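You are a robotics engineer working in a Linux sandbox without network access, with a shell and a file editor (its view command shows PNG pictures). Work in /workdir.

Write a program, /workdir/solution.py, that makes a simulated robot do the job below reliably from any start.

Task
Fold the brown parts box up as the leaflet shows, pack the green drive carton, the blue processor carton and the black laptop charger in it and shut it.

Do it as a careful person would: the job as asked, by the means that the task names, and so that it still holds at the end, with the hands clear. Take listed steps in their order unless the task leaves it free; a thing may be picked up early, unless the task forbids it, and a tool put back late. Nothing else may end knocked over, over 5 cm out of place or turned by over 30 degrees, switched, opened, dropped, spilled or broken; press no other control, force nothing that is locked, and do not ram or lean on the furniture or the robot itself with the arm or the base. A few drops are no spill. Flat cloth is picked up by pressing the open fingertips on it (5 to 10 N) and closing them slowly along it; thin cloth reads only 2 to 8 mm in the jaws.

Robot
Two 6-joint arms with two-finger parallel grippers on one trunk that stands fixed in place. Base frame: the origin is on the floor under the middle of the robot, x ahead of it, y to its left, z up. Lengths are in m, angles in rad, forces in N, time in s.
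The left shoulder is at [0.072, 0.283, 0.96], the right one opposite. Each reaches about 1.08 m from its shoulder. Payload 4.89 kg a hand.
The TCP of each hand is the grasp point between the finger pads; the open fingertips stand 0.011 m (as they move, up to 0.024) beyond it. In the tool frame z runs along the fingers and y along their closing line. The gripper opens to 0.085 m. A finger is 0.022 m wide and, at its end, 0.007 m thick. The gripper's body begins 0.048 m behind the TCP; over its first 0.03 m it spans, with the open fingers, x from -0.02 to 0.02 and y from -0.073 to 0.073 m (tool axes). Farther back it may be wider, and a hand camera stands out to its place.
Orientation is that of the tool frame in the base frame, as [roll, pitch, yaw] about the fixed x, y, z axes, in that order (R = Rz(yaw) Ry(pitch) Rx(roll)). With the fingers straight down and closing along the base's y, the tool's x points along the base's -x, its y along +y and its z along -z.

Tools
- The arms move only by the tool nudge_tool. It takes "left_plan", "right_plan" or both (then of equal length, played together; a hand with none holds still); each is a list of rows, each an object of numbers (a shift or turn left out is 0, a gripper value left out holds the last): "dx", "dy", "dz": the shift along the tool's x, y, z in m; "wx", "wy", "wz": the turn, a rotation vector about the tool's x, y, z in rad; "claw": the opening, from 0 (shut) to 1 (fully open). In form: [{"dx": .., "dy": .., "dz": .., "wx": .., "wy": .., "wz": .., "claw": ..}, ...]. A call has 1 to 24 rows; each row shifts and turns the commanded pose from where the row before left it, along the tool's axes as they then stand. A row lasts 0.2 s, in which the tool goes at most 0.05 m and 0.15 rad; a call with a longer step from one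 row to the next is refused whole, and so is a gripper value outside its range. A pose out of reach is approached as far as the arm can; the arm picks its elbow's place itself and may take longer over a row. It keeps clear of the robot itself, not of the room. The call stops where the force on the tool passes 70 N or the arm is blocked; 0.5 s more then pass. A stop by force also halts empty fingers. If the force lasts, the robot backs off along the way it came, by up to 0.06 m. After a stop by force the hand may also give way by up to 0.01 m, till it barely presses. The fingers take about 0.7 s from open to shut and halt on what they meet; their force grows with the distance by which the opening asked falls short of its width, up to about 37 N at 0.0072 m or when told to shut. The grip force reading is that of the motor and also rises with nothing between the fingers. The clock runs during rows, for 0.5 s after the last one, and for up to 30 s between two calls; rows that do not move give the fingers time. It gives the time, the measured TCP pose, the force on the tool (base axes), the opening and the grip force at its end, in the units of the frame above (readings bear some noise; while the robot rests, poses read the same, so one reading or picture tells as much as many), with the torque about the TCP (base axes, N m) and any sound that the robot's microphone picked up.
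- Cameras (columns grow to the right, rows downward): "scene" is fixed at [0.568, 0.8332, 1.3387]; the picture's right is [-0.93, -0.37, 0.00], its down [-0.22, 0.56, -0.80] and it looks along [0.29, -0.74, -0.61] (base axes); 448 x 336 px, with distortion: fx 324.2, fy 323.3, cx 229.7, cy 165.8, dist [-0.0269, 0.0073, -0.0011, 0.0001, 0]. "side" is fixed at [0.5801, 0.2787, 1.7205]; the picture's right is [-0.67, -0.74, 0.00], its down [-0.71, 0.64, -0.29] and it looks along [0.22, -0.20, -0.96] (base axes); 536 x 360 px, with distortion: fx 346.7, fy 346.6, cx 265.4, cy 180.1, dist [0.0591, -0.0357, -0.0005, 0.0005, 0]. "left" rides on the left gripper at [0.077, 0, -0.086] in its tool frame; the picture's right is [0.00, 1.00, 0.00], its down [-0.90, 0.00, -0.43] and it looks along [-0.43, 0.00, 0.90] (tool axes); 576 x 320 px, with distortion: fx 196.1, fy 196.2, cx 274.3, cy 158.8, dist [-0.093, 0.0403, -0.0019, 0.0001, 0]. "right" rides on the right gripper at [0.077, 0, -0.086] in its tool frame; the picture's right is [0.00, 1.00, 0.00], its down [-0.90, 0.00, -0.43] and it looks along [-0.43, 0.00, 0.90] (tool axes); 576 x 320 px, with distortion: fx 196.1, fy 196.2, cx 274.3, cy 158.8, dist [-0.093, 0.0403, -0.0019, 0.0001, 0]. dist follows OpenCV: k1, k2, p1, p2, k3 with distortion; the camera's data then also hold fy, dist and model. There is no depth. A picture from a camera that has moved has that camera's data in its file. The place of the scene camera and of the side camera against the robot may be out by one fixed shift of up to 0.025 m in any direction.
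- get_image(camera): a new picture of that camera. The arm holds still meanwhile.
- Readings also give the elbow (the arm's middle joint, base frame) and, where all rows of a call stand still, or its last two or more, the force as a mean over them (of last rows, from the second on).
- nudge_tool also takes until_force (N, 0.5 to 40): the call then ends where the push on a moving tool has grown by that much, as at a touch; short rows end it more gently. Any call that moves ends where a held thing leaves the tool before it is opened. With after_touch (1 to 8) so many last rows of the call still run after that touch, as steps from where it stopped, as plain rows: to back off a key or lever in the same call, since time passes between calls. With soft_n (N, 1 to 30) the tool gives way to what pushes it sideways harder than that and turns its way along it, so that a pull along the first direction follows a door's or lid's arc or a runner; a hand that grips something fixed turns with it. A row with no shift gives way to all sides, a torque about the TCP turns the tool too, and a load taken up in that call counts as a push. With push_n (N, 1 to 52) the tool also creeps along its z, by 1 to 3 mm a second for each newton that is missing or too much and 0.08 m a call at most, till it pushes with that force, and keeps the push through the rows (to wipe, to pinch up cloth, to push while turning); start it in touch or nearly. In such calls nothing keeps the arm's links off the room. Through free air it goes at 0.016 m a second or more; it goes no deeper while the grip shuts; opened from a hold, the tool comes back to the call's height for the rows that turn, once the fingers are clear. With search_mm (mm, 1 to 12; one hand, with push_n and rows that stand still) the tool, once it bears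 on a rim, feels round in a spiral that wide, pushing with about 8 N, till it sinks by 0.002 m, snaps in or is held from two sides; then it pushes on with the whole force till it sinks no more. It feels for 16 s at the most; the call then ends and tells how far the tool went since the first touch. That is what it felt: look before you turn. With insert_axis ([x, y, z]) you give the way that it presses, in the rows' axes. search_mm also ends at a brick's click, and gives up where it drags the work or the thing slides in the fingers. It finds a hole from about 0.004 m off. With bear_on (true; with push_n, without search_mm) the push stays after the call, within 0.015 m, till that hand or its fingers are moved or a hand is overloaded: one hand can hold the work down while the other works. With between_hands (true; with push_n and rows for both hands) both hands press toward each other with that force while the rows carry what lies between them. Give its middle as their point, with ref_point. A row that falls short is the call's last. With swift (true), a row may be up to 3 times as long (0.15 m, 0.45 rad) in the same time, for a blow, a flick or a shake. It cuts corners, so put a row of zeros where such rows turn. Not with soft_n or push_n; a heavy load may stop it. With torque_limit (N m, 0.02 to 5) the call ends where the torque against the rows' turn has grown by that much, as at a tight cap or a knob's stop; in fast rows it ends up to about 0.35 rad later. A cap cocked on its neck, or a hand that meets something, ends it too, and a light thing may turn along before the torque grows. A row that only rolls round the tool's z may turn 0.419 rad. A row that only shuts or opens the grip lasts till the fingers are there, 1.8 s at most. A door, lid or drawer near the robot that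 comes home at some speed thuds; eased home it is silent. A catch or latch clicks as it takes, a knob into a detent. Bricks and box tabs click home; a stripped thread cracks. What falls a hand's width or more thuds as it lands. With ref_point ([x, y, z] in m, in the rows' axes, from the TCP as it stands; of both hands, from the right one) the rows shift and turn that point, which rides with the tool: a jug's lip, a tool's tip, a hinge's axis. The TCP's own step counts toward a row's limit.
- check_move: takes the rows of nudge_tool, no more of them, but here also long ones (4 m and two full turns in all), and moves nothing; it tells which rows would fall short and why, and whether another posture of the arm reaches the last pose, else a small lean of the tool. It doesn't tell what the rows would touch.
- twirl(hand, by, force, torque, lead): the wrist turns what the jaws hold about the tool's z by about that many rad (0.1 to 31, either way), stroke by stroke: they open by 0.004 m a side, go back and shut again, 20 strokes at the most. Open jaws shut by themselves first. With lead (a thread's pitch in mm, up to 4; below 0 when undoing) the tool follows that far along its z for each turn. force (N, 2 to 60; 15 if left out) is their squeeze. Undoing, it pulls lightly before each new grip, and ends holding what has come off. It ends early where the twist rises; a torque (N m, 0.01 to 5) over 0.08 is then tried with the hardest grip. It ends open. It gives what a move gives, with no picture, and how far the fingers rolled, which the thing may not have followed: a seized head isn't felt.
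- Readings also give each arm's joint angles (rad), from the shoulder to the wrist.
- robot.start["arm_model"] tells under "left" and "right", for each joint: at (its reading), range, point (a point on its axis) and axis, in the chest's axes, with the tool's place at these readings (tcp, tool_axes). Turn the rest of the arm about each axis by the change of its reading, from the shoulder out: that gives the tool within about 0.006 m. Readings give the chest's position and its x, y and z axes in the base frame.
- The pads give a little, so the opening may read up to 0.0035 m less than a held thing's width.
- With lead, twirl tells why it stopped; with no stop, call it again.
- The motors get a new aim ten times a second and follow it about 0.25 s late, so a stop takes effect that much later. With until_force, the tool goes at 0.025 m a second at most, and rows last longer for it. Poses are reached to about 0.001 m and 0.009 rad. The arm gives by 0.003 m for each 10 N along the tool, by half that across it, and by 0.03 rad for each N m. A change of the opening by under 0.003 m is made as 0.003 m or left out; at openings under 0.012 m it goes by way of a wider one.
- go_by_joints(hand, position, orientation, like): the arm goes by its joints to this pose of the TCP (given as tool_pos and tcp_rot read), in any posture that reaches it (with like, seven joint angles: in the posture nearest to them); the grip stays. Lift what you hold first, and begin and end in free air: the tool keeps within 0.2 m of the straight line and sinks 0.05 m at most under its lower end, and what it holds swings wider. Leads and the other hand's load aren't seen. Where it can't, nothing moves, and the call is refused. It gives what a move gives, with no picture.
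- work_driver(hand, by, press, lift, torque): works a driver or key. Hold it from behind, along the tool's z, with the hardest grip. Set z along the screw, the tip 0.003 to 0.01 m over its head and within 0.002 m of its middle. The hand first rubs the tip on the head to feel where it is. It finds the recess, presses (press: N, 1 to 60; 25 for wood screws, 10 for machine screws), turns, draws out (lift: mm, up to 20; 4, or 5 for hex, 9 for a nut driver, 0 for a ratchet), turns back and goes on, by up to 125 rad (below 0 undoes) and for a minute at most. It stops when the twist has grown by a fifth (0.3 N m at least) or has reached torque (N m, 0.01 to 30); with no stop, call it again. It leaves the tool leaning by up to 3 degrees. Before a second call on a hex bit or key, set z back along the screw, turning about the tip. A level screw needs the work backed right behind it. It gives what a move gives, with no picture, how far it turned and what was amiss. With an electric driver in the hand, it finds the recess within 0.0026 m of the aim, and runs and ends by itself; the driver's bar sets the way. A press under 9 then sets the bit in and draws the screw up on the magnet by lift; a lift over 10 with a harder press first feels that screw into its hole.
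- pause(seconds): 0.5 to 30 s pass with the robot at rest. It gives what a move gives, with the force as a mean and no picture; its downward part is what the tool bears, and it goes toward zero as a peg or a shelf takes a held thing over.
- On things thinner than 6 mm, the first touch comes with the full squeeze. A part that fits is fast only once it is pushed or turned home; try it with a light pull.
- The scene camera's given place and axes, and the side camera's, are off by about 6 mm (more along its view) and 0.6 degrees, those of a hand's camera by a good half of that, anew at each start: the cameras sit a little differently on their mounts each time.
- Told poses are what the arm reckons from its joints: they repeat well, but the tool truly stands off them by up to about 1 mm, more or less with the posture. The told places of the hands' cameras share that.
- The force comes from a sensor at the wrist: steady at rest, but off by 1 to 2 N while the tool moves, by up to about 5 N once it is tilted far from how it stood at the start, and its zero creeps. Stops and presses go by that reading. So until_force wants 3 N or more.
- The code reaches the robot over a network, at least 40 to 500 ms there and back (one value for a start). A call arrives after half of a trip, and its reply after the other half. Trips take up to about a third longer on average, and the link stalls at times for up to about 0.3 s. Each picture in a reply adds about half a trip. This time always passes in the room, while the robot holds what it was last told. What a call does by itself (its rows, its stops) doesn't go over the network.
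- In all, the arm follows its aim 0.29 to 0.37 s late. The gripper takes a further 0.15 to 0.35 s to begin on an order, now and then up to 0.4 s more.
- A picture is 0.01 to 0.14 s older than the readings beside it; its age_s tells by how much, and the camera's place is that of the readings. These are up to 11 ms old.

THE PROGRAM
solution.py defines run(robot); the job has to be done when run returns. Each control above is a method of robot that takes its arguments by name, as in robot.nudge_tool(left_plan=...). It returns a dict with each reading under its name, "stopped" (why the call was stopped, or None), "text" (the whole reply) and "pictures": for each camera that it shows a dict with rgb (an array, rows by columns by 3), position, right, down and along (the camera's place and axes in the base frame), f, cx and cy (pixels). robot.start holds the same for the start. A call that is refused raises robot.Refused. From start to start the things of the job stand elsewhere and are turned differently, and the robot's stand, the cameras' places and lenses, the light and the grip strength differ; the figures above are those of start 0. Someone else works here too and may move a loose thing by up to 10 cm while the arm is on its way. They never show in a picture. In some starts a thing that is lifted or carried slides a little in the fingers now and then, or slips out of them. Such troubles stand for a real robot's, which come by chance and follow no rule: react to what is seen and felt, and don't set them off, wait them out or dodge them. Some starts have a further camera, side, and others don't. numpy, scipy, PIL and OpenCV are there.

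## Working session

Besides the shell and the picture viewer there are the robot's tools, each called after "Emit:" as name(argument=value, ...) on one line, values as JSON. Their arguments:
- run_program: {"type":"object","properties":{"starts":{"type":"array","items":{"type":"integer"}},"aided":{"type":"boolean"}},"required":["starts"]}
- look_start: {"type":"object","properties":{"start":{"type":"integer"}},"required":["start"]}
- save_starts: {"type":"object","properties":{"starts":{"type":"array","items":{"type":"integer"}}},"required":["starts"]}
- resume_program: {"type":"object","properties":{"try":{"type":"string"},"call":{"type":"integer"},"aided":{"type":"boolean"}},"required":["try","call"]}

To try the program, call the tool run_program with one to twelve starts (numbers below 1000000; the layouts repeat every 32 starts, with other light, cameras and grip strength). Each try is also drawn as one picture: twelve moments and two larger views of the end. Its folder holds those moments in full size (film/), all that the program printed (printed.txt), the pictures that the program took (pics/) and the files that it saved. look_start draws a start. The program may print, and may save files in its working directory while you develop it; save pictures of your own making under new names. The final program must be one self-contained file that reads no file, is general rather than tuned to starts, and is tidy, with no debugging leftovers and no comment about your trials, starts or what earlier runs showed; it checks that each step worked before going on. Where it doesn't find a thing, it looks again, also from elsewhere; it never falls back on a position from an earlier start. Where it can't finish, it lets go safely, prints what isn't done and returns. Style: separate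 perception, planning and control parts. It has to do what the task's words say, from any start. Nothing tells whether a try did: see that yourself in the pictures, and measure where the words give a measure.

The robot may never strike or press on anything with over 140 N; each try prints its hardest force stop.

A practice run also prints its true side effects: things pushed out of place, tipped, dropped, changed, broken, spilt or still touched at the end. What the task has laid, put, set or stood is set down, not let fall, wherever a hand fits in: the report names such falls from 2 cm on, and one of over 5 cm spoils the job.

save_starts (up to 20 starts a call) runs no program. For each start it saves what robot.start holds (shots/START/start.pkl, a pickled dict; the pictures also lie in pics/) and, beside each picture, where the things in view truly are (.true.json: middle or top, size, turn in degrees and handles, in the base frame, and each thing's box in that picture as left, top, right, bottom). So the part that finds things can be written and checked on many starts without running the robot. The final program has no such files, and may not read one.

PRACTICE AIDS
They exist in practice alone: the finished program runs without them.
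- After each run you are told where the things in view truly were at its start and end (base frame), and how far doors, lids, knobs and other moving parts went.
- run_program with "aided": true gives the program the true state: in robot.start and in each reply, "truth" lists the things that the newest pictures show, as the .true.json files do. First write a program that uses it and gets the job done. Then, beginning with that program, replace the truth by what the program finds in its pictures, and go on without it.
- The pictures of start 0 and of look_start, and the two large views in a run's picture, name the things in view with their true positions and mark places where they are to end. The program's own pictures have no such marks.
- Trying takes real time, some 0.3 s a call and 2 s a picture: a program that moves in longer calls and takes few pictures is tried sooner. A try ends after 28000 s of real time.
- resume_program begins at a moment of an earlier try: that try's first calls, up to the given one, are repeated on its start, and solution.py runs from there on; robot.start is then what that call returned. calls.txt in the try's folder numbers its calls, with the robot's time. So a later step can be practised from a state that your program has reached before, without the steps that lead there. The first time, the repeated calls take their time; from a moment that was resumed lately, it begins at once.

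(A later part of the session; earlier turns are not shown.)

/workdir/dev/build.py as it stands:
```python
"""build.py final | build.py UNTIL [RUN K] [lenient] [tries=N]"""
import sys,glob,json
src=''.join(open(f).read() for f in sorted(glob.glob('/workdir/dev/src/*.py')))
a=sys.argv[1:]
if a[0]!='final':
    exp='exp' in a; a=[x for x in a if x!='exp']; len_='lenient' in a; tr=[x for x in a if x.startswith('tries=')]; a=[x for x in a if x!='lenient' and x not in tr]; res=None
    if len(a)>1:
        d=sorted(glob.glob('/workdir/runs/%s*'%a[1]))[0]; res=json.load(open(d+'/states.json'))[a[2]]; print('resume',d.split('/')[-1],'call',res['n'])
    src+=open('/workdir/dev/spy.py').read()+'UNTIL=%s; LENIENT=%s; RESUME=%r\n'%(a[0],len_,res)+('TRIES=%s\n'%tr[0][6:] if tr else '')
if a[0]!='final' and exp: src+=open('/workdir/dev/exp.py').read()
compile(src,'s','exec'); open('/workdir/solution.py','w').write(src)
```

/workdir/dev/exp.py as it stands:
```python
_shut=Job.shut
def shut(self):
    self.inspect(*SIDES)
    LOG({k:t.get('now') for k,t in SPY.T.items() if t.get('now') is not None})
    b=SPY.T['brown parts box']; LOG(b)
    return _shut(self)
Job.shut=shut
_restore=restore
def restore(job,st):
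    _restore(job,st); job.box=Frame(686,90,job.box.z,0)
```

Emit:
run_program(starts=[524159,7,23,25], aided=true)

```text
start 524159: the program ran to its end; ended at 867 s after 330 calls; force stops 0; side effects: none; picture: runs/057_start524159/film.png
truly, at the start (base frame, m): brown parts box middle [0.779, 0.168, 0.741], turned 17.0 degrees; green drive carton middle [0.717, -0.064, 0.749], turned -25.0 degrees; brown parts box inside top [0.778, 0.169, 0.743], turned 17.0 degrees; blue processor carton middle [0.67, -0.154, 0.75], turned 5.0 degrees; black laptop charger middle [0.886, -0.142, 0.753], turned -15.0 degrees; brown parts box left back ear middle [0.637, 0.23, 0.741], turned to 0.0 degrees (shut 90.0, open 0.0); brown parts box left lid wing middle [0.617, 0.33, 0.741], turned to 0.0 degrees (shut 90.0, open 0.0); brown parts box left side middle [0.667, 0.133, 0.741], turned to 0.0 degrees (shut 90.0, open 0.0); brown parts box left front ear middle [0.697, 0.035, 0.741], turned to -0.0 degrees (shut 90.0, open 0.0); brown parts box back wall middle [0.749, 0.265, 0.741], turned to -0.0 degrees (shut 90.0, open 0.0); brown parts box lid middle [0.72, 0.358, 0.741], turned to 0.0 degrees (shut 90.0, open 0.0); brown parts box lid flap middle [0.693, 0.446, 0.741], turned to 0.0 degrees (shut 90.0, open 0.0); large fan rotor middle [0.91, -0.38, 0.961], turned to 0.0 degrees (shut 0.0, open 360.0); large case fan middle [0.91, -0.38, 0.96], turned -90.0 degrees; brown parts box inner wall middle [0.826, 0.015, 0.741], turned to -0.0 degrees (shut 90.0, open 0.0); brown parts box front wall middle [0.809, 0.07, 0.741], turned to -0.0 degrees (shut 90.0, open 0.0)
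truly, at the end (base frame, m): brown parts box middle [0.686, 0.114, 0.741], turned 0.0 degrees; green drive carton middle [0.645, 0.117, 0.752], turned 89.0 degrees; brown parts box inside top [0.686, 0.116, 0.743], turned 0.0 degrees; blue processor carton middle [0.715, 0.146, 0.753], turned -1.0 degrees; black laptop charger middle [0.714, 0.088, 0.756], turned 0.0 degrees; brown parts box wall top middle [0.686, 0.04, 0.793], turned to 81.0 degrees (shut 90.0, open 0.0); brown parts box lid flap middle [0.686, 0.049, 0.773], turned to 88.0 degrees (shut 90.0, open 0.0); brown parts box front wall middle [0.686, 0.037, 0.767], turned to 89.5 degrees (shut 90.0, open 0.0); brown parts box inner wall middle [0.686, 0.044, 0.768], turned to 98.1 degrees (shut 90.0, open 0.0); brown parts box lid middle [0.686, 0.121, 0.794], turned to 91.6 degrees (shut 90.0, open 0.0); brown parts box left front ear middle [0.624, 0.041, 0.767], turned to 89.6 degrees (shut 90.0, open 0.0); brown parts box right front ear middle [0.748, 0.04, 0.767], turned to 89.6 degrees (shut 90.0, open 0.0); brown parts box left lid wing middle [0.6, 0.118, 0.774], turned to 92.5 degrees (shut 90.0, open 0.0); brown parts box right lid wing middle [0.772, 0.117, 0.774], turned to 92.1 degrees (shut 90.0, open 0.0); brown parts box left side middle [0.595, 0.114, 0.767], turned to 90.6 degrees (shut 90.0, open 0.0); brown parts box right side middle [0.777, 0.114, 0.767], turned to 90.7 degrees (shut 90.0, open 0.0)
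truly, parts that move: brown parts box left back ear turns from 90 (shut) to 0 (open) degrees: 0 at the start, -47.7 to 169.3 on the way, 91.1 at the end; brown parts box left lid wing turns from 90 (shut) to 0 (open) degrees: 0 at the start, -4.7 to 154.5 on the way, 92.5 at the end; brown parts box left side turns from 90 (shut) to 0 (open) degrees: 0 at the start, -2.3 to 151.5 on the way, 90.6 at the end; brown parts box left front ear turns from 90 (shut) to 0 (open) degrees: -0 at the start, -47.7 to 162 on the way, 89.6 at the end; brown parts box back wall turns from 90 (shut) to 0 (open) degrees: -0 at the start, -0.1 to 90.6 on the way, 90.5 at the end; brown parts box lid turns from 90 (shut) to 0 (open) degrees: 0 at the start, -0.9 to 92.1 on the way, 91.6 at the end; brown parts box lid flap turns from 90 (shut) to 0 (open) degrees: 0 at the start, 0 to 136.6 on the way, 88 at the end; large fan rotor turns from 0 (shut) to 360 (open) degrees: 0 at the start, 0 to 0 on the way, 0 at the end

start 7: the program ran to its end; ended at 781 s after 313 calls; force stops 0; side effects: none; picture: runs/057_start7/film.png
truly, at the start (base frame, m): brown parts box middle [0.744, 0.159, 0.741], turned 32.0 degrees; green drive carton middle [0.773, -0.107, 0.749], turned 114.0 degrees; brown parts box inside top [0.743, 0.161, 0.743], turned 32.0 degrees; blue processor carton middle [0.661, -0.112, 0.75], turned -100.0 degrees; black laptop charger middle [0.871, -0.137, 0.753], turned 171.0 degrees; brown parts box left back ear middle [0.591, 0.183, 0.741], turned to 0.0 degrees (shut 90.0, open 0.0); brown parts box left lid wing middle [0.546, 0.274, 0.741], turned to 0.0 degrees (shut 90.0, open 0.0); brown parts box back wall middle [0.69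, 0.246, 0.741], turned to -0.0 degrees (shut 90.0, open 0.0); brown parts box lid middle [0.638, 0.328, 0.741], turned to -0.0 degrees (shut 90.0, open 0.0); brown parts box left side middle [0.645, 0.097, 0.741], turned to 0.0 degrees (shut 90.0, open 0.0); brown parts box lid flap middle [0.589, 0.406, 0.741], turned to 0.0 degrees (shut 90.0, open 0.0); brown parts box right lid wing middle [0.727, 0.387, 0.741], turned to 0.0 degrees (shut 90.0, open 0.0); brown parts box right back ear middle [0.789, 0.307, 0.741], turned to 0.0 degrees (shut 90.0, open 0.0); brown parts box left front ear middle [0.7, 0.01, 0.741], turned to -0.0 degrees (shut 90.0, open 0.0); large fan rotor middle [0.91, -0.38, 0.961], turned to 0.0 degrees (shut 0.0, open 360.0); large case fan middle [0.91, -0.38, 0.96], turned -90.0 degrees
truly, at the end (base frame, m): brown parts box middle [0.687, 0.112, 0.741], turned 0.0 degrees; green drive carton middle [0.647, 0.114, 0.752], turned 90.0 degrees; brown parts box inside top [0.687, 0.114, 0.743], turned 0.0 degrees; blue processor carton middle [0.717, 0.146, 0.753], turned -90.0 degrees; black laptop charger middle [0.716, 0.084, 0.756], turned -1.0 degrees; brown parts box wall top middle [0.687, 0.039, 0.793], turned to 83.1 degrees (shut 90.0, open 0.0); brown parts box lid flap middle [0.687, 0.047, 0.773], turned to 87.6 degrees (shut 90.0, open 0.0); brown parts box front wall middle [0.687, 0.036, 0.767], turned to 89.5 degrees (shut 90.0, open 0.0); brown parts box inner wall middle [0.687, 0.043, 0.768], turned to 96.0 degrees (shut 90.0, open 0.0); brown parts box lid middle [0.687, 0.12, 0.793], turned to 92.0 degrees (shut 90.0, open 0.0); brown parts box right front ear middle [0.749, 0.039, 0.767], turned to 89.6 degrees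 (shut 90.0, open 0.0); brown parts box left front ear middle [0.625, 0.039, 0.767], turned to 89.6 degrees (shut 90.0, open 0.0); brown parts box right lid wing middle [0.773, 0.116, 0.774], turned to 92.2 degrees (shut 90.0, open 0.0); brown parts box left lid wing middle [0.601, 0.116, 0.774], turned to 92.4 degrees (shut 90.0, open 0.0); brown parts box right side middle [0.778, 0.113, 0.767], turned to 90.4 degrees (shut 90.0, open 0.0); brown parts box left side middle [0.595, 0.112, 0.767], turned to 90.5 degrees (shut 90.0, open 0.0)
truly, parts that move: brown parts box left back ear turns from 90 (shut) to 0 (open) degrees: 0 at the start, -50.3 to 165 on the way, 88.8 at the end; brown parts box left lid wing turns from 90 (shut) to 0 (open) degrees: 0 at the start, -4.5 to 154.6 on the way, 92.4 at the end; brown parts box back wall turns from 90 (shut) to 0 (open) degrees: -0 at the start, -0.1 to 90.5 on the way, 90.4 at the end; brown parts box lid turns from 90 (shut) to 0 (open) degrees: -0 at the start, -0.9 to 92.2 on the way, 92 at the end; brown parts box left side turns from 90 (shut) to 0 (open) degrees: 0 at the start, -2.8 to 152.2 on the way, 90.5 at the end; brown parts box lid flap turns from 90 (shut) to 0 (open) degrees: 0 at the start, 0 to 136.8 on the way, 87.6 at the end; brown parts box right lid wing turns from 90 (shut) to 0 (open) degrees: 0 at the start, 0 to 154.3 on the way, 92.2 at the end; brown parts box right back ear turns from 90 (shut) to 0 (open) degrees: 0 at the start, -44.4 to 166 on the way, 90 at the end

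start 23: the program ran to its end; ended at 925 s after 319 calls; force stops 0; side effects: none; picture: runs/057_start23/film.png
truly, at the start (base frame, m): brown parts box middle [0.763, 0.067, 0.741], turned -1.0 degrees; green drive carton middle [0.858, -0.207, 0.749], turned -179.0 degrees; brown parts box inside top [0.763, 0.068, 0.743], turned -1.0 degrees; blue processor carton middle [0.742, -0.229, 0.75], turned -64.0 degrees; black laptop charger middle [0.962, -0.168, 0.753], turned 4.0 degrees; brown parts box left lid wing middle [0.66, 0.271, 0.741], turned to 0.0 degrees (shut 90.0, open 0.0); brown parts box lid middle [0.767, 0.266, 0.741], turned to 0.0 degrees (shut 90.0, open 0.0); brown parts box left back ear middle [0.648, 0.171, 0.741], turned to 0.0 degrees (shut 90.0, open 0.0); brown parts box lid flap middle [0.769, 0.358, 0.741], turned to 0.0 degrees (shut 90.0, open 0.0); brown parts box back wall middle [0.765, 0.169, 0.741], turned to -0.0 degrees (shut 90.0, open 0.0); dirty fan middle [0.71, 0.46, 0.752], turned -90.0 degrees; brown parts box right lid wing middle [0.873, 0.267, 0.741], turned to 0.0 degrees (shut 90.0, open 0.0); brown parts box left side middle [0.645, 0.069, 0.741], turned to -0.0 degrees (shut 90.0, open 0.0); brown parts box right back ear middle [0.882, 0.166, 0.741], turned to 0.0 degrees (shut 90.0, open 0.0); ribbed parts rest middle [0.875, 0.45, 0.746], turned -90.0 degrees; knurled thumb nut middle [0.805, 0.585, 0.841], turned -90.0 degrees
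truly, at the end (base frame, m): brown parts box middle [0.736, 0.05, 0.741], turned 0.0 degrees; green drive carton middle [0.695, 0.05, 0.752], turned -89.0 degrees; brown parts box inside top [0.736, 0.052, 0.743], turned 0.0 degrees; blue processor carton middle [0.765, 0.083, 0.753], turned 1.0 degrees; black laptop charger middle [0.765, 0.024, 0.756], turned 0.0 degrees; brown parts box wall top middle [0.736, -0.023, 0.793], turned to 80.2 degrees (shut 90.0, open 0.0); brown parts box lid flap middle [0.736, -0.015, 0.774], turned to 88.2 degrees (shut 90.0, open 0.0); brown parts box front wall middle [0.736, -0.026, 0.767], turned to 89.5 degrees (shut 90.0, open 0.0); brown parts box inner wall middle [0.736, -0.019, 0.769], turned to 98.9 degrees (shut 90.0, open 0.0); brown parts box lid middle [0.736, 0.058, 0.794], turned to 91.4 degrees (shut 90.0, open 0.0); brown parts box right front ear middle [0.798, -0.023, 0.767], turned to 89.6 degrees (shut 90.0, open 0.0); brown parts box left front ear middle [0.674, -0.023, 0.767], turned to 89.6 degrees (shut 90.0, open 0.0); brown parts box right lid wing middle [0.822, 0.054, 0.774], turned to 91.3 degrees (shut 90.0, open 0.0); brown parts box left lid wing middle [0.649, 0.054, 0.774], turned to 92.5 degrees (shut 90.0, open 0.0); brown parts box right side middle [0.827, 0.051, 0.767], turned to 90.6 degrees (shut 90.0, open 0.0); brown parts box left side middle [0.644, 0.05, 0.767], turned to 90.6 degrees (shut 90.0, open 0.0)
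truly, parts that move: brown parts box left lid wing turns from 90 (shut) to 0 (open) degrees: 0 at the start, -4.9 to 154.5 on the way, 92.5 at the end; brown parts box lid turns from 90 (shut) to 0 (open) degrees: 0 at the start, -0.7 to 92.2 on the way, 91.4 at the end; brown parts box left back ear turns from 90 (shut) to 0 (open) degrees: 0 at the start, -46.4 to 164.4 on the way, 89 at the end; brown parts box lid flap turns from 90 (shut) to 0 (open) degrees: 0 at the start, 0 to 137.7 on the way, 88.2 at the end; brown parts box back wall turns from 90 (shut) to 0 (open) degrees: -0 at the start, -0 to 90.5 on the way, 90.3 at the end; brown parts box right lid wing turns from 90 (shut) to 0 (open) degrees: 0 at the start, 0 to 152.7 on the way, 91.3 at the end; brown parts box left side turns from 90 (shut) to 0 (open) degrees: -0 at the start, -2.6 to 151.1 on the way, 90.6 at the end; brown parts box right back ear turns from 90 (shut) to 0 (open) degrees: 0 at the start, -50.2 to 167 on the way, 97.2 at the end

start 25: the program ran to its end; ended at 911 s after 328 calls; force stops 0; side effects: none; picture: runs/057_start25/film.png
truly, at the start (base frame, m): brown parts box middle [0.796, 0.127, 0.741], turned 25.0 degrees; green drive carton middle [0.966, -0.112, 0.749], turned -86.0 degrees; brown parts box inside top [0.796, 0.128, 0.743], turned 25.0 degrees; blue processor carton middle [0.753, -0.178, 0.75], turned -54.0 degrees; black laptop charger middle [0.884, -0.171, 0.753], turned -21.0 degrees; brown parts box left lid wing middle [0.614, 0.265, 0.741], turned to 0.0 degrees (shut 90.0, open 0.0); brown parts box lid middle [0.712, 0.307, 0.741], turned to 0.0 degrees (shut 90.0, open 0.0); brown parts box lid flap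 middle [0.673, 0.391, 0.741], turned to 0.0 degrees (shut 90.0, open 0.0); brown parts box left back ear middle [0.647, 0.17, 0.741], turned to 0.0 degrees (shut 90.0, open 0.0); brown parts box back wall middle [0.753, 0.219, 0.741], turned to -0.0 degrees (shut 90.0, open 0.0); large fan rotor middle [0.91, -0.43, 0.961], turned to 0.0 degrees (shut 0.0, open 360.0); large case fan middle [0.91, -0.43, 0.96], turned -90.0 degrees; brown parts box right lid wing middle [0.807, 0.355, 0.741], turned to 0.0 degrees (shut 90.0, open 0.0); dirty fan middle [0.66, 0.51, 0.752], turned -90.0 degrees; brown parts box right back ear middle [0.859, 0.268, 0.741], turned to 0.0 degrees (shut 90.0, open 0.0); brown parts box left side middle [0.69, 0.077, 0.741], turned to 0.0 degrees (shut 90.0, open 0.0)
truly, at the end (base frame, m): brown parts box middle [0.686, 0.093, 0.741], turned 0.0 degrees; green drive carton middle [0.644, 0.096, 0.752], turned -91.0 degrees; brown parts box inside top [0.686, 0.095, 0.743], turned 0.0 degrees; blue processor carton middle [0.715, 0.126, 0.753], turned -1.0 degrees; black laptop charger middle [0.714, 0.065, 0.756], turned -1.0 degrees; brown parts box wall top middle [0.686, 0.02, 0.793], turned to 80.6 degrees (shut 90.0, open 0.0); brown parts box lid flap middle [0.686, 0.028, 0.773], turned to 87.7 degrees (shut 90.0, open 0.0); brown parts box front wall middle [0.686, 0.016, 0.767], turned to 89.5 degrees (shut 90.0, open 0.0); brown parts box inner wall middle [0.686, 0.023, 0.768], turned to 98.5 degrees (shut 90.0, open 0.0); brown parts box lid middle [0.686, 0.1, 0.793], turned to 92.0 degrees (shut 90.0, open 0.0); brown parts box left front ear middle [0.624, 0.02, 0.767], turned to 89.6 degrees (shut 90.0, open 0.0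); brown parts box right front ear middle [0.748, 0.02, 0.767], turned to 89.6 degrees (shut 90.0, open 0.0); brown parts box left lid wing middle [0.6, 0.097, 0.774], turned to 92.5 degrees (shut 90.0, open 0.0); brown parts box right lid wing middle [0.772, 0.097, 0.774], turned to 92.3 degrees (shut 90.0, open 0.0); brown parts box left side middle [0.595, 0.093, 0.767], turned to 90.6 degrees (shut 90.0, open 0.0); brown parts box right side middle [0.777, 0.093, 0.767], turned to 90.4 degrees (shut 90.0, open 0.0)
truly, parts that move: brown parts box left lid wing turns from 90 (shut) to 0 (open) degrees: 0 at the start, -4.8 to 154.6 on the way, 92.5 at the end; brown parts box lid turns from 90 (shut) to 0 (open) degrees: 0 at the start, -1 to 92.2 on the way, 92 at the end; brown parts box lid flap turns from 90 (shut) to 0 (open) degrees: 0 at the start, 0 to 137.5 on the way, 87.7 at the end; brown parts box left back ear turns from 90 (shut) to 0 (open) degrees: 0 at the start, -47 to 166.3 on the way, 90.4 at the end; brown parts box back wall turns from 90 (shut) to 0 (open) degrees: -0 at the start, -0 to 90.5 on the way, 90.4 at the end; large fan rotor turns from 0 (shut) to 360 (open) degrees: 0 at the start, 0 to 0 on the way, 0 at the end; brown parts box right lid wing turns from 90 (shut) to 0 (open) degrees: 0 at the start, 0 to 154.3 on the way, 92.3 at the end; brown parts box right back ear turns from 90 (shut) to 0 (open) degrees: 0 at the start, -56 to 167.8 on the way, 91.3 at the end
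```

```bash
cd /workdir; dev/sum 057 | cut -c1-120; echo; grep -l -E "leant|blocked" runs/0[45]*/log.txt; grep -h -E "leant|blocked" runs/04[6-9]*/log.txt runs/05[137]*/log.txt | cut -c1-200; python3 dev/build.py final; cp solution.py tmp/final_058.py; rm -rf tmp/src_058; cp -r dev/src tmp/src_058; awk 'length>120' solution.py | wc -l; grep -c -i -E "truth|spy|LOG\(" solution.py
```

```text
-- runs/057_start23: 0@0 1@8 2@41 3@94 4@151 5@176 6@196 7@238 8@259 9@299 10@326 11@371 12@403 13@443 14@499 15@545 16@
-- runs/057_start25: 0@0 1@8 2@66 3@118 4@165 5@185 6@205 7@245 8@265 9@303 10@330 11@379 12@410 13@449 14@504 15@550 16
-- runs/057_start524159: 0@0 1@7 2@80 3@130 4@183 5@206 6@225 7@263 8@282 9@319 10@344 11@387 12@417 13@453 14@506 15@55
-- runs/057_start7: 0@0 1@6 2@55 3@102 4@145 5@163 6@181 7@217 8@234 9@269 10@294 11@330 12@356 13@391 14@441 15@483 16@

runs/040_start1/log.txt
runs/055_start524159/log.txt
0
2
```

Emit:
run_program(starts=[39452,484815,323882,421005,894262,197664,508357,314101,285422,774568])

```text
start 39452: the program ran to its end; ended at 835 s after 337 calls; force stops 0; side effects: none; picture: runs/058_start39452/film.png
truly, at the start (base frame, m): brown parts box middle [0.766, 0.15, 0.741], turned 49.0 degrees; green drive carton middle [0.832, -0.1, 0.749], turned 173.0 degrees; brown parts box inside top [0.764, 0.151, 0.743], turned 49.0 degrees; blue processor carton middle [0.659, -0.111, 0.75], turned -19.0 degrees; black laptop charger middle [0.933, -0.162, 0.753], turned -111.0 degrees; brown parts box lid middle [0.616, 0.281, 0.741], turned to -0.0 degrees (shut 90.0, open 0.0); brown parts box right lid wing middle [0.683, 0.363, 0.741], turned to 0.0 degrees (shut 90.0, open 0.0); brown parts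 box lid flap middle [0.546, 0.342, 0.741], turned to -0.0 degrees (shut 90.0, open 0.0); brown parts box back wall middle [0.689, 0.217, 0.741], turned to -0.0 degrees (shut 90.0, open 0.0); brown parts box left lid wing middle [0.543, 0.203, 0.741], turned to 0.0 degrees (shut 90.0, open 0.0); brown parts box right back ear middle [0.766, 0.305, 0.741], turned to 0.0 degrees (shut 90.0, open 0.0); brown parts box left back ear middle [0.612, 0.129, 0.741], turned to 0.0 degrees (shut 90.0, open 0.0); large fan rotor middle [0.91, -0.38, 0.961], turned to 0.0 degrees (shut 0.0, open 360.0); large case fan middle [0.91, -0.38, 0.96], turned -90.0 degrees; brown parts box right side middle [0.843, 0.238, 0.741], turned to -0.0 degrees (shut 90.0, open 0.0); dirty fan middle [0.66, 0.56, 0.752], turned -90.0 degrees
truly, at the end (base frame, m): brown parts box middle [0.685, 0.108, 0.741], turned 0.0 degrees; green drive carton middle [0.643, 0.11, 0.752], turned -90.0 degrees; brown parts box inside top [0.685, 0.109, 0.743], turned 0.0 degrees; blue processor carton middle [0.715, 0.141, 0.753], turned 0.0 degrees; black laptop charger middle [0.714, 0.079, 0.756], turned 0.0 degrees; brown parts box wall top middle [0.685, 0.034, 0.793], turned to 81.8 degrees (shut 90.0, open 0.0); brown parts box lid flap middle [0.685, 0.042, 0.772], turned to 87.6 degrees (shut 90.0, open 0.0); brown parts box front wall middle [0.685, 0.031, 0.767], turned to 89.5 degrees (shut 90.0, open 0.0); brown parts box inner wall middle [0.685, 0.038, 0.768], turned to 97.3 degrees (shut 90.0, open 0.0); brown parts box lid middle [0.686, 0.115, 0.793], turned to 92.1 degrees (shut 90.0, open 0.0); brown parts box left front ear middle [0.623, 0.035, 0.767], turned to 89.6 degrees (shut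 90.0, open 0.0); brown parts box right front ear middle [0.747, 0.034, 0.767], turned to 89.6 degrees (shut 90.0, open 0.0); brown parts box left lid wing middle [0.599, 0.112, 0.774], turned to 91.2 degrees (shut 90.0, open 0.0); brown parts box right lid wing middle [0.772, 0.111, 0.774], turned to 91.3 degrees (shut 90.0, open 0.0); brown parts box left side middle [0.594, 0.108, 0.767], turned to 90.4 degrees (shut 90.0, open 0.0); brown parts box right side middle [0.777, 0.107, 0.767], turned to 90.4 degrees (shut 90.0, open 0.0)
truly, parts that move: brown parts box lid turns from 90 (shut) to 0 (open) degrees: -0 at the start, -0.7 to 92.3 on the way, 92.1 at the end; brown parts box right lid wing turns from 90 (shut) to 0 (open) degrees: 0 at the start, 0 to 152.7 on the way, 91.3 at the end; brown parts box lid flap turns from 90 (shut) to 0 (open) degrees: -0 at the start, -0 to 137.2 on the way, 87.6 at the end; brown parts box back wall turns from 90 (shut) to 0 (open) degrees: -0 at the start, -0 to 90.5 on the way, 90.5 at the end; brown parts box left lid wing turns from 90 (shut) to 0 (open) degrees: 0 at the start, -4.1 to 152.5 on the way, 91.2 at the end; brown parts box right back ear turns from 90 (shut) to 0 (open) degrees: 0 at the start, -53.6 to 166.3 on the way, 88.9 at the end; brown parts box left back ear turns from 90 (shut) to 0 (open) degrees: 0 at the start, -43.8 to 166.5 on the way, 90 at the end; large fan rotor turns from 0 (shut) to 360 (open) degrees: 0 at the start, 0 to 0 on the way, 0 at the end
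The box is folded, packed and shut.

start 484815: the program ran to its end; ended at 871 s after 346 calls; force stops 0; side effects: none; picture: runs/058_start484815/film.png
truly, at the start (base frame, m): brown parts box middle [0.789, 0.116, 0.741], turned 12.0 degrees; green drive carton middle [0.808, -0.161, 0.749], turned 83.0 degrees; brown parts box inside top [0.789, 0.118, 0.743], turned 12.0 degrees; blue processor carton middle [0.728, -0.162, 0.75], turned 92.0 degrees; black laptop charger middle [0.924, -0.169, 0.753], turned 103.0 degrees; brown parts box left back ear middle [0.654, 0.192, 0.741], turned to 0.0 degrees (shut 90.0, open 0.0); brown parts box left lid wing middle [0.644, 0.293, 0.741], turned to 0.0 degrees (shut 90.0, open 0.0); brown parts box back wall middle [0.769, 0.216, 0.741], turned to -0.0 degrees (shut 90.0, open 0.0); brown parts box lid middle [0.749, 0.311, 0.741], turned to 0.0 degrees (shut 90.0, open 0.0); brown parts box left side middle [0.675, 0.092, 0.741], turned to 0.0 degrees (shut 90.0, open 0.0); brown parts box lid flap middle [0.731, 0.402, 0.741], turned to 0.0 degrees (shut 90.0, open 0.0); brown parts box right lid wing middle [0.853, 0.336, 0.741], turned to 0.0 degrees (shut 90.0, open 0.0); brown parts box right back ear middle [0.884, 0.239, 0.741], turned to 0.0 degrees (shut 90.0, open 0.0); brown parts box left front ear middle [0.695, -0.008, 0.741], turned to -0.0 degrees (shut 90.0, open 0.0); brown parts box front wall middle [0.81, 0.016, 0.741], turned to -0.0 degrees (shut 90.0, open 0.0); brown parts box right side middle [0.904, 0.14, 0.741], turned to 0.0 degrees (shut 90.0, open 0.0)
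truly, at the end (base frame, m): brown parts box middle [0.736, 0.101, 0.741], turned 0.0 degrees; green drive carton middle [0.696, 0.102, 0.752], turned 90.0 degrees; brown parts box inside top [0.736, 0.103, 0.743], turned 0.0 degrees; blue processor carton middle [0.766, 0.135, 0.753], turned 90.0 degrees; black laptop charger middle [0.765, 0.072, 0.756], turned 179.0 degrees; brown parts box wall top middle [0.736, 0.028, 0.793], turned to 81.5 degrees (shut 90.0, open 0.0); brown parts box lid flap middle [0.736, 0.036, 0.771], turned to 87.1 degrees (shut 90.0, open 0.0); brown parts box front wall middle [0.736, 0.025, 0.767], turned to 89.5 degrees (shut 90.0, open 0.0); brown parts box inner wall middle [0.736, 0.032, 0.768], turned to 97.6 degrees (shut 90.0, open 0.0); brown parts box right front ear middle [0.798, 0.028, 0.767], turned to 89.6 degrees (shut 90.0, open 0.0); brown parts box lid middle [0.736, 0.108, 0.792], turned to 92.7 degrees (shut 90.0, open 0.0); brown parts box left front ear middle [0.674, 0.028, 0.767], turned to 89.6 degrees (shut 90.0, open 0.0); brown parts box right lid wing middle [0.822, 0.105, 0.773], turned to 92.8 degrees (shut 90.0, open 0.0); brown parts box left lid wing middle [0.65, 0.106, 0.773], turned to 91.7 degrees (shut 90.0, open 0.0); brown parts box right side middle [0.827, 0.101, 0.767], turned to 90.5 degrees (shut 90.0, open 0.0); brown parts box left side middle [0.645, 0.102, 0.767], turned to 90.3 degrees (shut 90.0, open 0.0)
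truly, parts that move: brown parts box left back ear turns from 90 (shut) to 0 (open) degrees: 0 at the start, -45.7 to 164.6 on the way, 89.2 at the end; brown parts box left lid wing turns from 90 (shut) to 0 (open) degrees: 0 at the start, -4.9 to 153.3 on the way, 91.7 at the end; brown parts box back wall turns from 90 (shut) to 0 (open) degrees: -0 at the start, -0.1 to 90.5 on the way, 90.5 at the end; brown parts box lid turns from 90 (shut) to 0 (open) degrees: 0 at the start, -0.7 to 92.7 on the way, 92.7 at the end; brown parts box left side turns from 90 (shut) to 0 (open) degrees: 0 at the start, -2.2 to 150.9 on the way, 90.3 at the end; brown parts box lid flap turns from 90 (shut) to 0 (open) degrees: 0 at the start, 0 to 136.1 on the way, 87.1 at the end; brown parts box right lid wing turns from 90 (shut) to 0 (open) degrees: 0 at the start, 0 to 155 on the way, 92.8 at the end; brown parts box right back ear turns from 90 (shut) to 0 (open) degrees: 0 at the start, -48.5 to 171.2 on the way, 92.1 at the end
Trying again, as the thing slipped out of the fingers.
The box is folded, packed and shut.

start 323882: the program ran to its end; ended at 825 s after 328 calls; force stops 0; side effects: none; picture: runs/058_start323882/film.png
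truly, at the start (base frame, m): brown parts box middle [0.802, 0.076, 0.741], turned -23.0 degrees; green drive carton middle [0.795, -0.145, 0.749], turned 165.0 degrees; brown parts box inside top [0.803, 0.078, 0.743], turned -23.0 degrees; blue processor carton middle [0.683, -0.146, 0.75], turned -179.0 degrees; black laptop charger middle [0.922, -0.133, 0.753], turned -71.0 degrees; brown parts box left side middle [0.694, 0.122, 0.741], turned to 0.0 degrees (shut 90.0, open 0.0); brown parts box left back ear middle [0.734, 0.216, 0.741], turned to 0.0 degrees (shut 90.0, open 0.0); brown parts box left front ear middle [0.654, 0.027, 0.741], turned to -0.0 degrees (shut 90.0, open 0.0); brown parts box left lid wing middle [0.783, 0.304, 0.741], turned to 0.0 degrees (shut 90.0, open 0.0); brown parts box back wall middle [0.842, 0.171, 0.741], turned to -0.0 degrees (shut 90.0, open 0.0); brown parts box front wall middle [0.762, -0.018, 0.741], turned to -0.0 degrees (shut 90.0, open 0.0); brown parts box wall top middle [0.751, -0.045, 0.741], turned to -0.0 degrees (shut 90.0, open 0.0); brown parts box inner wall middle [0.74, -0.071, 0.741], turned to -0.0 degrees (shut 90.0, open 0.0); brown parts box lid middle [0.879, 0.26, 0.741], turned to 0.0 degrees (shut 90.0, open 0.0); large fan rotor middle [0.96, -0.38, 0.961], turned to 0.0 degrees (shut 0.0, open 360.0); large case fan middle [0.96, -0.38, 0.96], turned -90.0 degrees
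truly, at the end (base frame, m): brown parts box middle [0.735, 0.114, 0.741], turned 0.0 degrees; green drive carton middle [0.694, 0.115, 0.752], turned -90.0 degrees; brown parts box inside top [0.735, 0.115, 0.743], turned 0.0 degrees; blue processor carton middle [0.763, 0.147, 0.753], turned -180.0 degrees; black laptop charger middle [0.763, 0.085, 0.756], turned 0.0 degrees; brown parts box wall top middle [0.736, 0.04, 0.793], turned to 81.6 degrees (shut 90.0, open 0.0); brown parts box lid flap middle [0.736, 0.048, 0.772], turned to 87.6 degrees (shut 90.0, open 0.0); brown parts box front wall middle [0.736, 0.037, 0.767], turned to 89.5 degrees (shut 90.0, open 0.0); brown parts box inner wall middle [0.736, 0.044, 0.768], turned to 97.5 degrees (shut 90.0, open 0.0); brown parts box lid middle [0.735, 0.121, 0.793], turned to 92.1 degrees (shut 90.0, open 0.0); brown parts box left front ear middle [0.674, 0.04, 0.767], turned to 89.6 degrees (shut 90.0, open 0.0); brown parts box right front ear middle [0.798, 0.041, 0.767], turned to 89.6 degrees (shut 90.0, open 0.0); brown parts box left lid wing middle [0.649, 0.117, 0.773], turned to 92.4 degrees (shut 90.0, open 0.0); brown parts box right lid wing middle [0.822, 0.118, 0.773], turned to 91.5 degrees (shut 90.0, open 0.0); brown parts box left side middle [0.644, 0.113, 0.767], turned to 90.5 degrees (shut 90.0, open 0.0); brown parts box right side middle [0.827, 0.114, 0.767], turned to 90.7 degrees (shut 90.0, open 0.0)
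truly, parts that move: brown parts box left side turns from 90 (shut) to 0 (open) degrees: 0 at the start, -2.5 to 151.5 on the way, 90.5 at the end; brown parts box left back ear turns from 90 (shut) to 0 (open) degrees: 0 at the start, -47.6 to 167.7 on the way, 90.3 at the end; brown parts box left front ear turns from 90 (shut) to 0 (open) degrees: -0 at the start, -47.7 to 161.8 on the way, 89.6 at the end; brown parts box left lid wing turns from 90 (shut) to 0 (open) degrees: 0 at the start, -4.3 to 154.5 on the way, 92.4 at the end; brown parts box back wall turns from 90 (shut) to 0 (open) degrees: -0 at the start, -0 to 90.5 on the way, 90.4 at the end; brown parts box front wall turns from 90 (shut) to 0 (open) degrees: -0 at the start, -0 to 90.8 on the way, 89.5 at the end; brown parts box wall top turns from 90 (shut) to 0 (open) degrees: -0 at the start, -0 to 98.6 on the way, 81.6 at the end; brown parts box inner wall turns from 90 (shut) to 0 (open) degrees: -0 at the start, -0 to 110.2 on the way, 97.5 at the end
The box is folded, packed and shut.

start 421005: the program ran to its end; ended at 853 s after 345 calls; force stops 0; side effects: none; picture: runs/058_start421005/film.png
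truly, at the start (base frame, m): brown parts box middle [0.77, 0.171, 0.741], turned -38.0 degrees; green drive carton middle [0.912, -0.074, 0.749], turned -28.0 degrees; brown parts box inside top [0.771, 0.173, 0.743], turned -38.0 degrees; blue processor carton middle [0.672, -0.025, 0.75], turned -38.0 degrees; black laptop charger middle [0.706, -0.123, 0.753], turned 149.0 degrees; brown parts box inner wall middle [0.673, 0.045, 0.741], turned to -0.0 degrees (shut 90.0, open 0.0); brown parts box left front ear middle [0.615, 0.161, 0.741], turned to -0.0 degrees (shut 90.0, open 0.0); brown parts box left side middle [0.677, 0.243, 0.741], turned to 0.0 degrees (shut 90.0, open 0.0); large fan rotor middle [0.96, -0.33, 0.961], turned to 0.0 degrees (shut 0.0, open 360.0); large case fan middle [0.96, -0.33, 0.96], turned -90.0 degrees; brown parts box wall top middle [0.69, 0.067, 0.741], turned to -0.0 degrees (shut 90.0, open 0.0); brown parts box left back ear middle [0.739, 0.323, 0.741], turned to 0.0 degrees (shut 90.0, open 0.0); brown parts box right front ear middle [0.801, 0.019, 0.741], turned to -0.0 degrees (shut 90.0, open 0.0); brown parts box front wall middle [0.708, 0.09, 0.741], turned to -0.0 degrees (shut 90.0, open 0.0); small fan rotor middle [0.96, -0.47, 0.961], turned to 0.0 degrees (shut 0.0, open 360.0); small case fan middle [0.96, -0.47, 0.96], turned -90.0 degrees
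truly, at the end (base frame, m): brown parts box middle [0.737, 0.148, 0.741], turned 0.0 degrees; green drive carton middle [0.697, 0.15, 0.752], turned 90.0 degrees; brown parts box inside top [0.737, 0.15, 0.743], turned 0.0 degrees; blue processor carton middle [0.767, 0.182, 0.753], turned -1.0 degrees; black laptop charger middle [0.765, 0.12, 0.756], turned 179.0 degrees; brown parts box wall top middle [0.737, 0.075, 0.793], turned to 79.9 degrees (shut 90.0, open 0.0); brown parts box lid flap middle [0.737, 0.083, 0.772], turned to 87.4 degrees (shut 90.0, open 0.0); brown parts box inner wall middle [0.737, 0.079, 0.769], turned to 99.2 degrees (shut 90.0, open 0.0); brown parts box front wall middle [0.737, 0.072, 0.767], turned to 89.5 degrees (shut 90.0, open 0.0); brown parts box lid middle [0.737, 0.155, 0.793], turned to 92.2 degrees (shut 90.0, open 0.0); brown parts box right front ear middle [0.799, 0.075, 0.767], turned to 89.6 degrees (shut 90.0, open 0.0); brown parts box left front ear middle [0.675, 0.075, 0.767], turned to 89.6 degrees (shut 90.0, open 0.0); brown parts box right lid wing middle [0.823, 0.152, 0.773], turned to 92.5 degrees (shut 90.0, open 0.0); brown parts box left lid wing middle [0.651, 0.152, 0.773], turned to 92.2 degrees (shut 90.0, open 0.0); brown parts box right side middle [0.828, 0.148, 0.767], turned to 90.4 degrees (shut 90.0, open 0.0); brown parts box left side middle [0.646, 0.149, 0.767], turned to 90.0 degrees (shut 90.0, open 0.0)
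truly, parts that move: brown parts box inner wall turns from 90 (shut) to 0 (open) degrees: -0 at the start, -0 to 111.4 on the way, 99.2 at the end; brown parts box left front ear turns from 90 (shut) to 0 (open) degrees: -0 at the start, -44.3 to 160.9 on the way, 89.6 at the end; brown parts box left side turns from 90 (shut) to 0 (open) degrees: 0 at the start, -2 to 150.6 on the way, 90 at the end; large fan rotor turns from 0 (shut) to 360 (open) degrees: 0 at the start, 0 to 0 on the way, 0 at the end; brown parts box wall top turns from 90 (shut) to 0 (open) degrees: -0 at the start, -0 to 98.6 on the way, 79.9 at the end; brown parts box left back ear turns from 90 (shut) to 0 (open) degrees: 0 at the start, -44.2 to 166.1 on the way, 89.3 at the end; brown parts box right front ear turns from 90 (shut) to 0 (open) degrees: -0 at the start, -57.3 to 166.1 on the way, 89.6 at the end; brown parts box front wall turns from 90 (shut) to 0 (open) degrees: -0 at the start, -0 to 90.6 on the way, 89.5 at the end
The box is folded, packed and shut.

start 894262: the program ran to its end; ended at 962 s after 336 calls; force stops 0; side effects: none; picture: runs/058_start894262/film.png
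truly, at the start (base frame, m): brown parts box middle [0.798, 0.018, 0.741], turned 9.0 degrees; green drive carton middle [0.859, -0.237, 0.749], turned 29.0 degrees; brown parts box inside top [0.797, 0.019, 0.743], turned 9.0 degrees; blue processor carton middle [0.74, -0.237, 0.75], turned -58.0 degrees; black laptop charger middle [0.968, -0.248, 0.753], turned 83.0 degrees; brown parts box left lid wing middle [0.661, 0.201, 0.741], turned to 0.0 degrees (shut 90.0, open 0.0); brown parts box left back ear middle [0.666, 0.1, 0.741], turned to 0.0 degrees (shut 90.0, open 0.0); brown parts box left front ear middle [0.698, -0.102, 0.741], turned to -0.0 degrees (shut 90.0, open 0.0); brown parts box lid middle [0.767, 0.215, 0.741], turned to 0.0 degrees (shut 90.0, open 0.0); brown parts box left side middle [0.682, 0.0, 0.741], turned to 0.0 degrees (shut 90.0, open 0.0); brown parts box lid flap middle [0.752, 0.306, 0.741], turned to 0.0 degrees (shut 90.0, open 0.0); brown parts box back wall middle [0.782, 0.119, 0.741], turned to -0.0 degrees (shut 90.0, open 0.0); brown parts box inner wall middle [0.822, -0.14, 0.741], turned to -0.0 degrees (shut 90.0, open 0.0); brown parts box wall top middle [0.818, -0.112, 0.741], turned to -0.0 degrees (shut 90.0, open 0.0); brown parts box front wall middle [0.814, -0.083, 0.741], turned to -0.0 degrees (shut 90.0, open 0.0); large fan rotor middle [0.96, -0.48, 0.961], turned to 0.0 degrees (shut 0.0, open 360.0)
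truly, at the end (base frame, m): brown parts box middle [0.737, 0.055, 0.741], turned 0.0 degrees; green drive carton middle [0.695, 0.057, 0.752], turned 90.0 degrees; brown parts box inside top [0.737, 0.057, 0.743], turned 0.0 degrees; blue processor carton middle [0.766, 0.087, 0.753], turned -1.0 degrees; black laptop charger middle [0.765, 0.025, 0.756], turned 179.0 degrees; brown parts box wall top middle [0.736, -0.018, 0.793], turned to 81.2 degrees (shut 90.0, open 0.0); brown parts box lid flap middle [0.736, -0.01, 0.773], turned to 87.7 degrees (shut 90.0, open 0.0); brown parts box front wall middle [0.736, -0.022, 0.767], turned to 89.5 degrees (shut 90.0, open 0.0); brown parts box inner wall middle [0.736, -0.015, 0.768], turned to 97.9 degrees (shut 90.0, open 0.0); brown parts box lid middle [0.737, 0.062, 0.793], turned to 92.0 degrees (shut 90.0, open 0.0); brown parts box right front ear middle [0.798, -0.019, 0.767], turned to 89.6 degrees (shut 90.0, open 0.0); brown parts box left front ear middle [0.674, -0.018, 0.767], turned to 89.6 degrees (shut 90.0, open 0.0); brown parts box right lid wing middle [0.823, 0.058, 0.774], turned to 91.5 degrees (shut 90.0, open 0.0); brown parts box left lid wing middle [0.65, 0.059, 0.774], turned to 91.5 degrees (shut 90.0, open 0.0); brown parts box right side middle [0.828, 0.054, 0.767], turned to 91.0 degrees (shut 90.0, open 0.0); brown parts box left side middle [0.646, 0.056, 0.767], turned to 90.6 degrees (shut 90.0, open 0.0)
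truly, parts that move: brown parts box left lid wing turns from 90 (shut) to 0 (open) degrees: 0 at the start, -5.1 to 152.9 on the way, 91.5 at the end; brown parts box left back ear turns from 90 (shut) to 0 (open) degrees: 0 at the start, -45.9 to 164.6 on the way, 89.7 at the end; brown parts box left front ear turns from 90 (shut) to 0 (open) degrees: -0 at the start, -46 to 160.3 on the way, 89.6 at the end; brown parts box lid turns from 90 (shut) to 0 (open) degrees: 0 at the start, -0.8 to 92.3 on the way, 92 at the end; brown parts box left side turns from 90 (shut) to 0 (open) degrees: 0 at the start, -2.1 to 151 on the way, 90.6 at the end; brown parts box lid flap turns from 90 (shut) to 0 (open) degrees: 0 at the start, 0 to 136.6 on the way, 87.7 at the end; brown parts box back wall turns from 90 (shut) to 0 (open) degrees: -0 at the start, -0 to 90.6 on the way, 90.4 at the end; brown parts box inner wall turns from 90 (shut) to 0 (open) degrees: -0 at the start, -0 to 110.8 on the way, 97.9 at the end
The box is folded, packed and shut.

start 197664: the program ran to its end; ended at 852 s after 350 calls; force stops 0; side effects: none; picture: runs/058_start197664/film.png
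truly, at the start (base frame, m): brown parts box middle [0.796, 0.176, 0.741], turned 11.0 degrees; green drive carton middle [0.782, -0.114, 0.749], turned 107.0 degrees; brown parts box inside top [0.796, 0.178, 0.743], turned 11.0 degrees; blue processor carton middle [0.646, -0.115, 0.75], turned 23.0 degrees; black laptop charger middle [0.927, -0.143, 0.753], turned -114.0 degrees; brown parts box left back ear middle [0.663, 0.254, 0.741], turned to 0.0 degrees (shut 90.0, open 0.0); brown parts box left lid wing middle [0.654, 0.355, 0.741], turned to 0.0 degrees (shut 90.0, open 0.0); brown parts box back wall middle [0.777, 0.277, 0.741], turned to -0.0 degrees (shut 90.0, open 0.0); brown parts box left side middle [0.681, 0.154, 0.741], turned to 0.0 degrees (shut 90.0, open 0.0); brown parts box lid middle [0.759, 0.372, 0.741], turned to 0.0 degrees (shut 90.0, open 0.0); brown parts box lid flap middle [0.742, 0.463, 0.741], turned to 0.0 degrees (shut 90.0, open 0.0); large fan rotor middle [0.91, -0.38, 0.961], turned to 0.0 degrees (shut 0.0, open 360.0); large case fan middle [0.91, -0.38, 0.96], turned -90.0 degrees; brown parts box right back ear middle [0.892, 0.298, 0.741], turned to 0.0 degrees (shut 90.0, open 0.0); brown parts box left front ear middle [0.701, 0.053, 0.741], turned to -0.0 degrees (shut 90.0, open 0.0); brown parts box right lid wing middle [0.863, 0.395, 0.741], turned to 0.0 degrees (shut 90.0, open 0.0)
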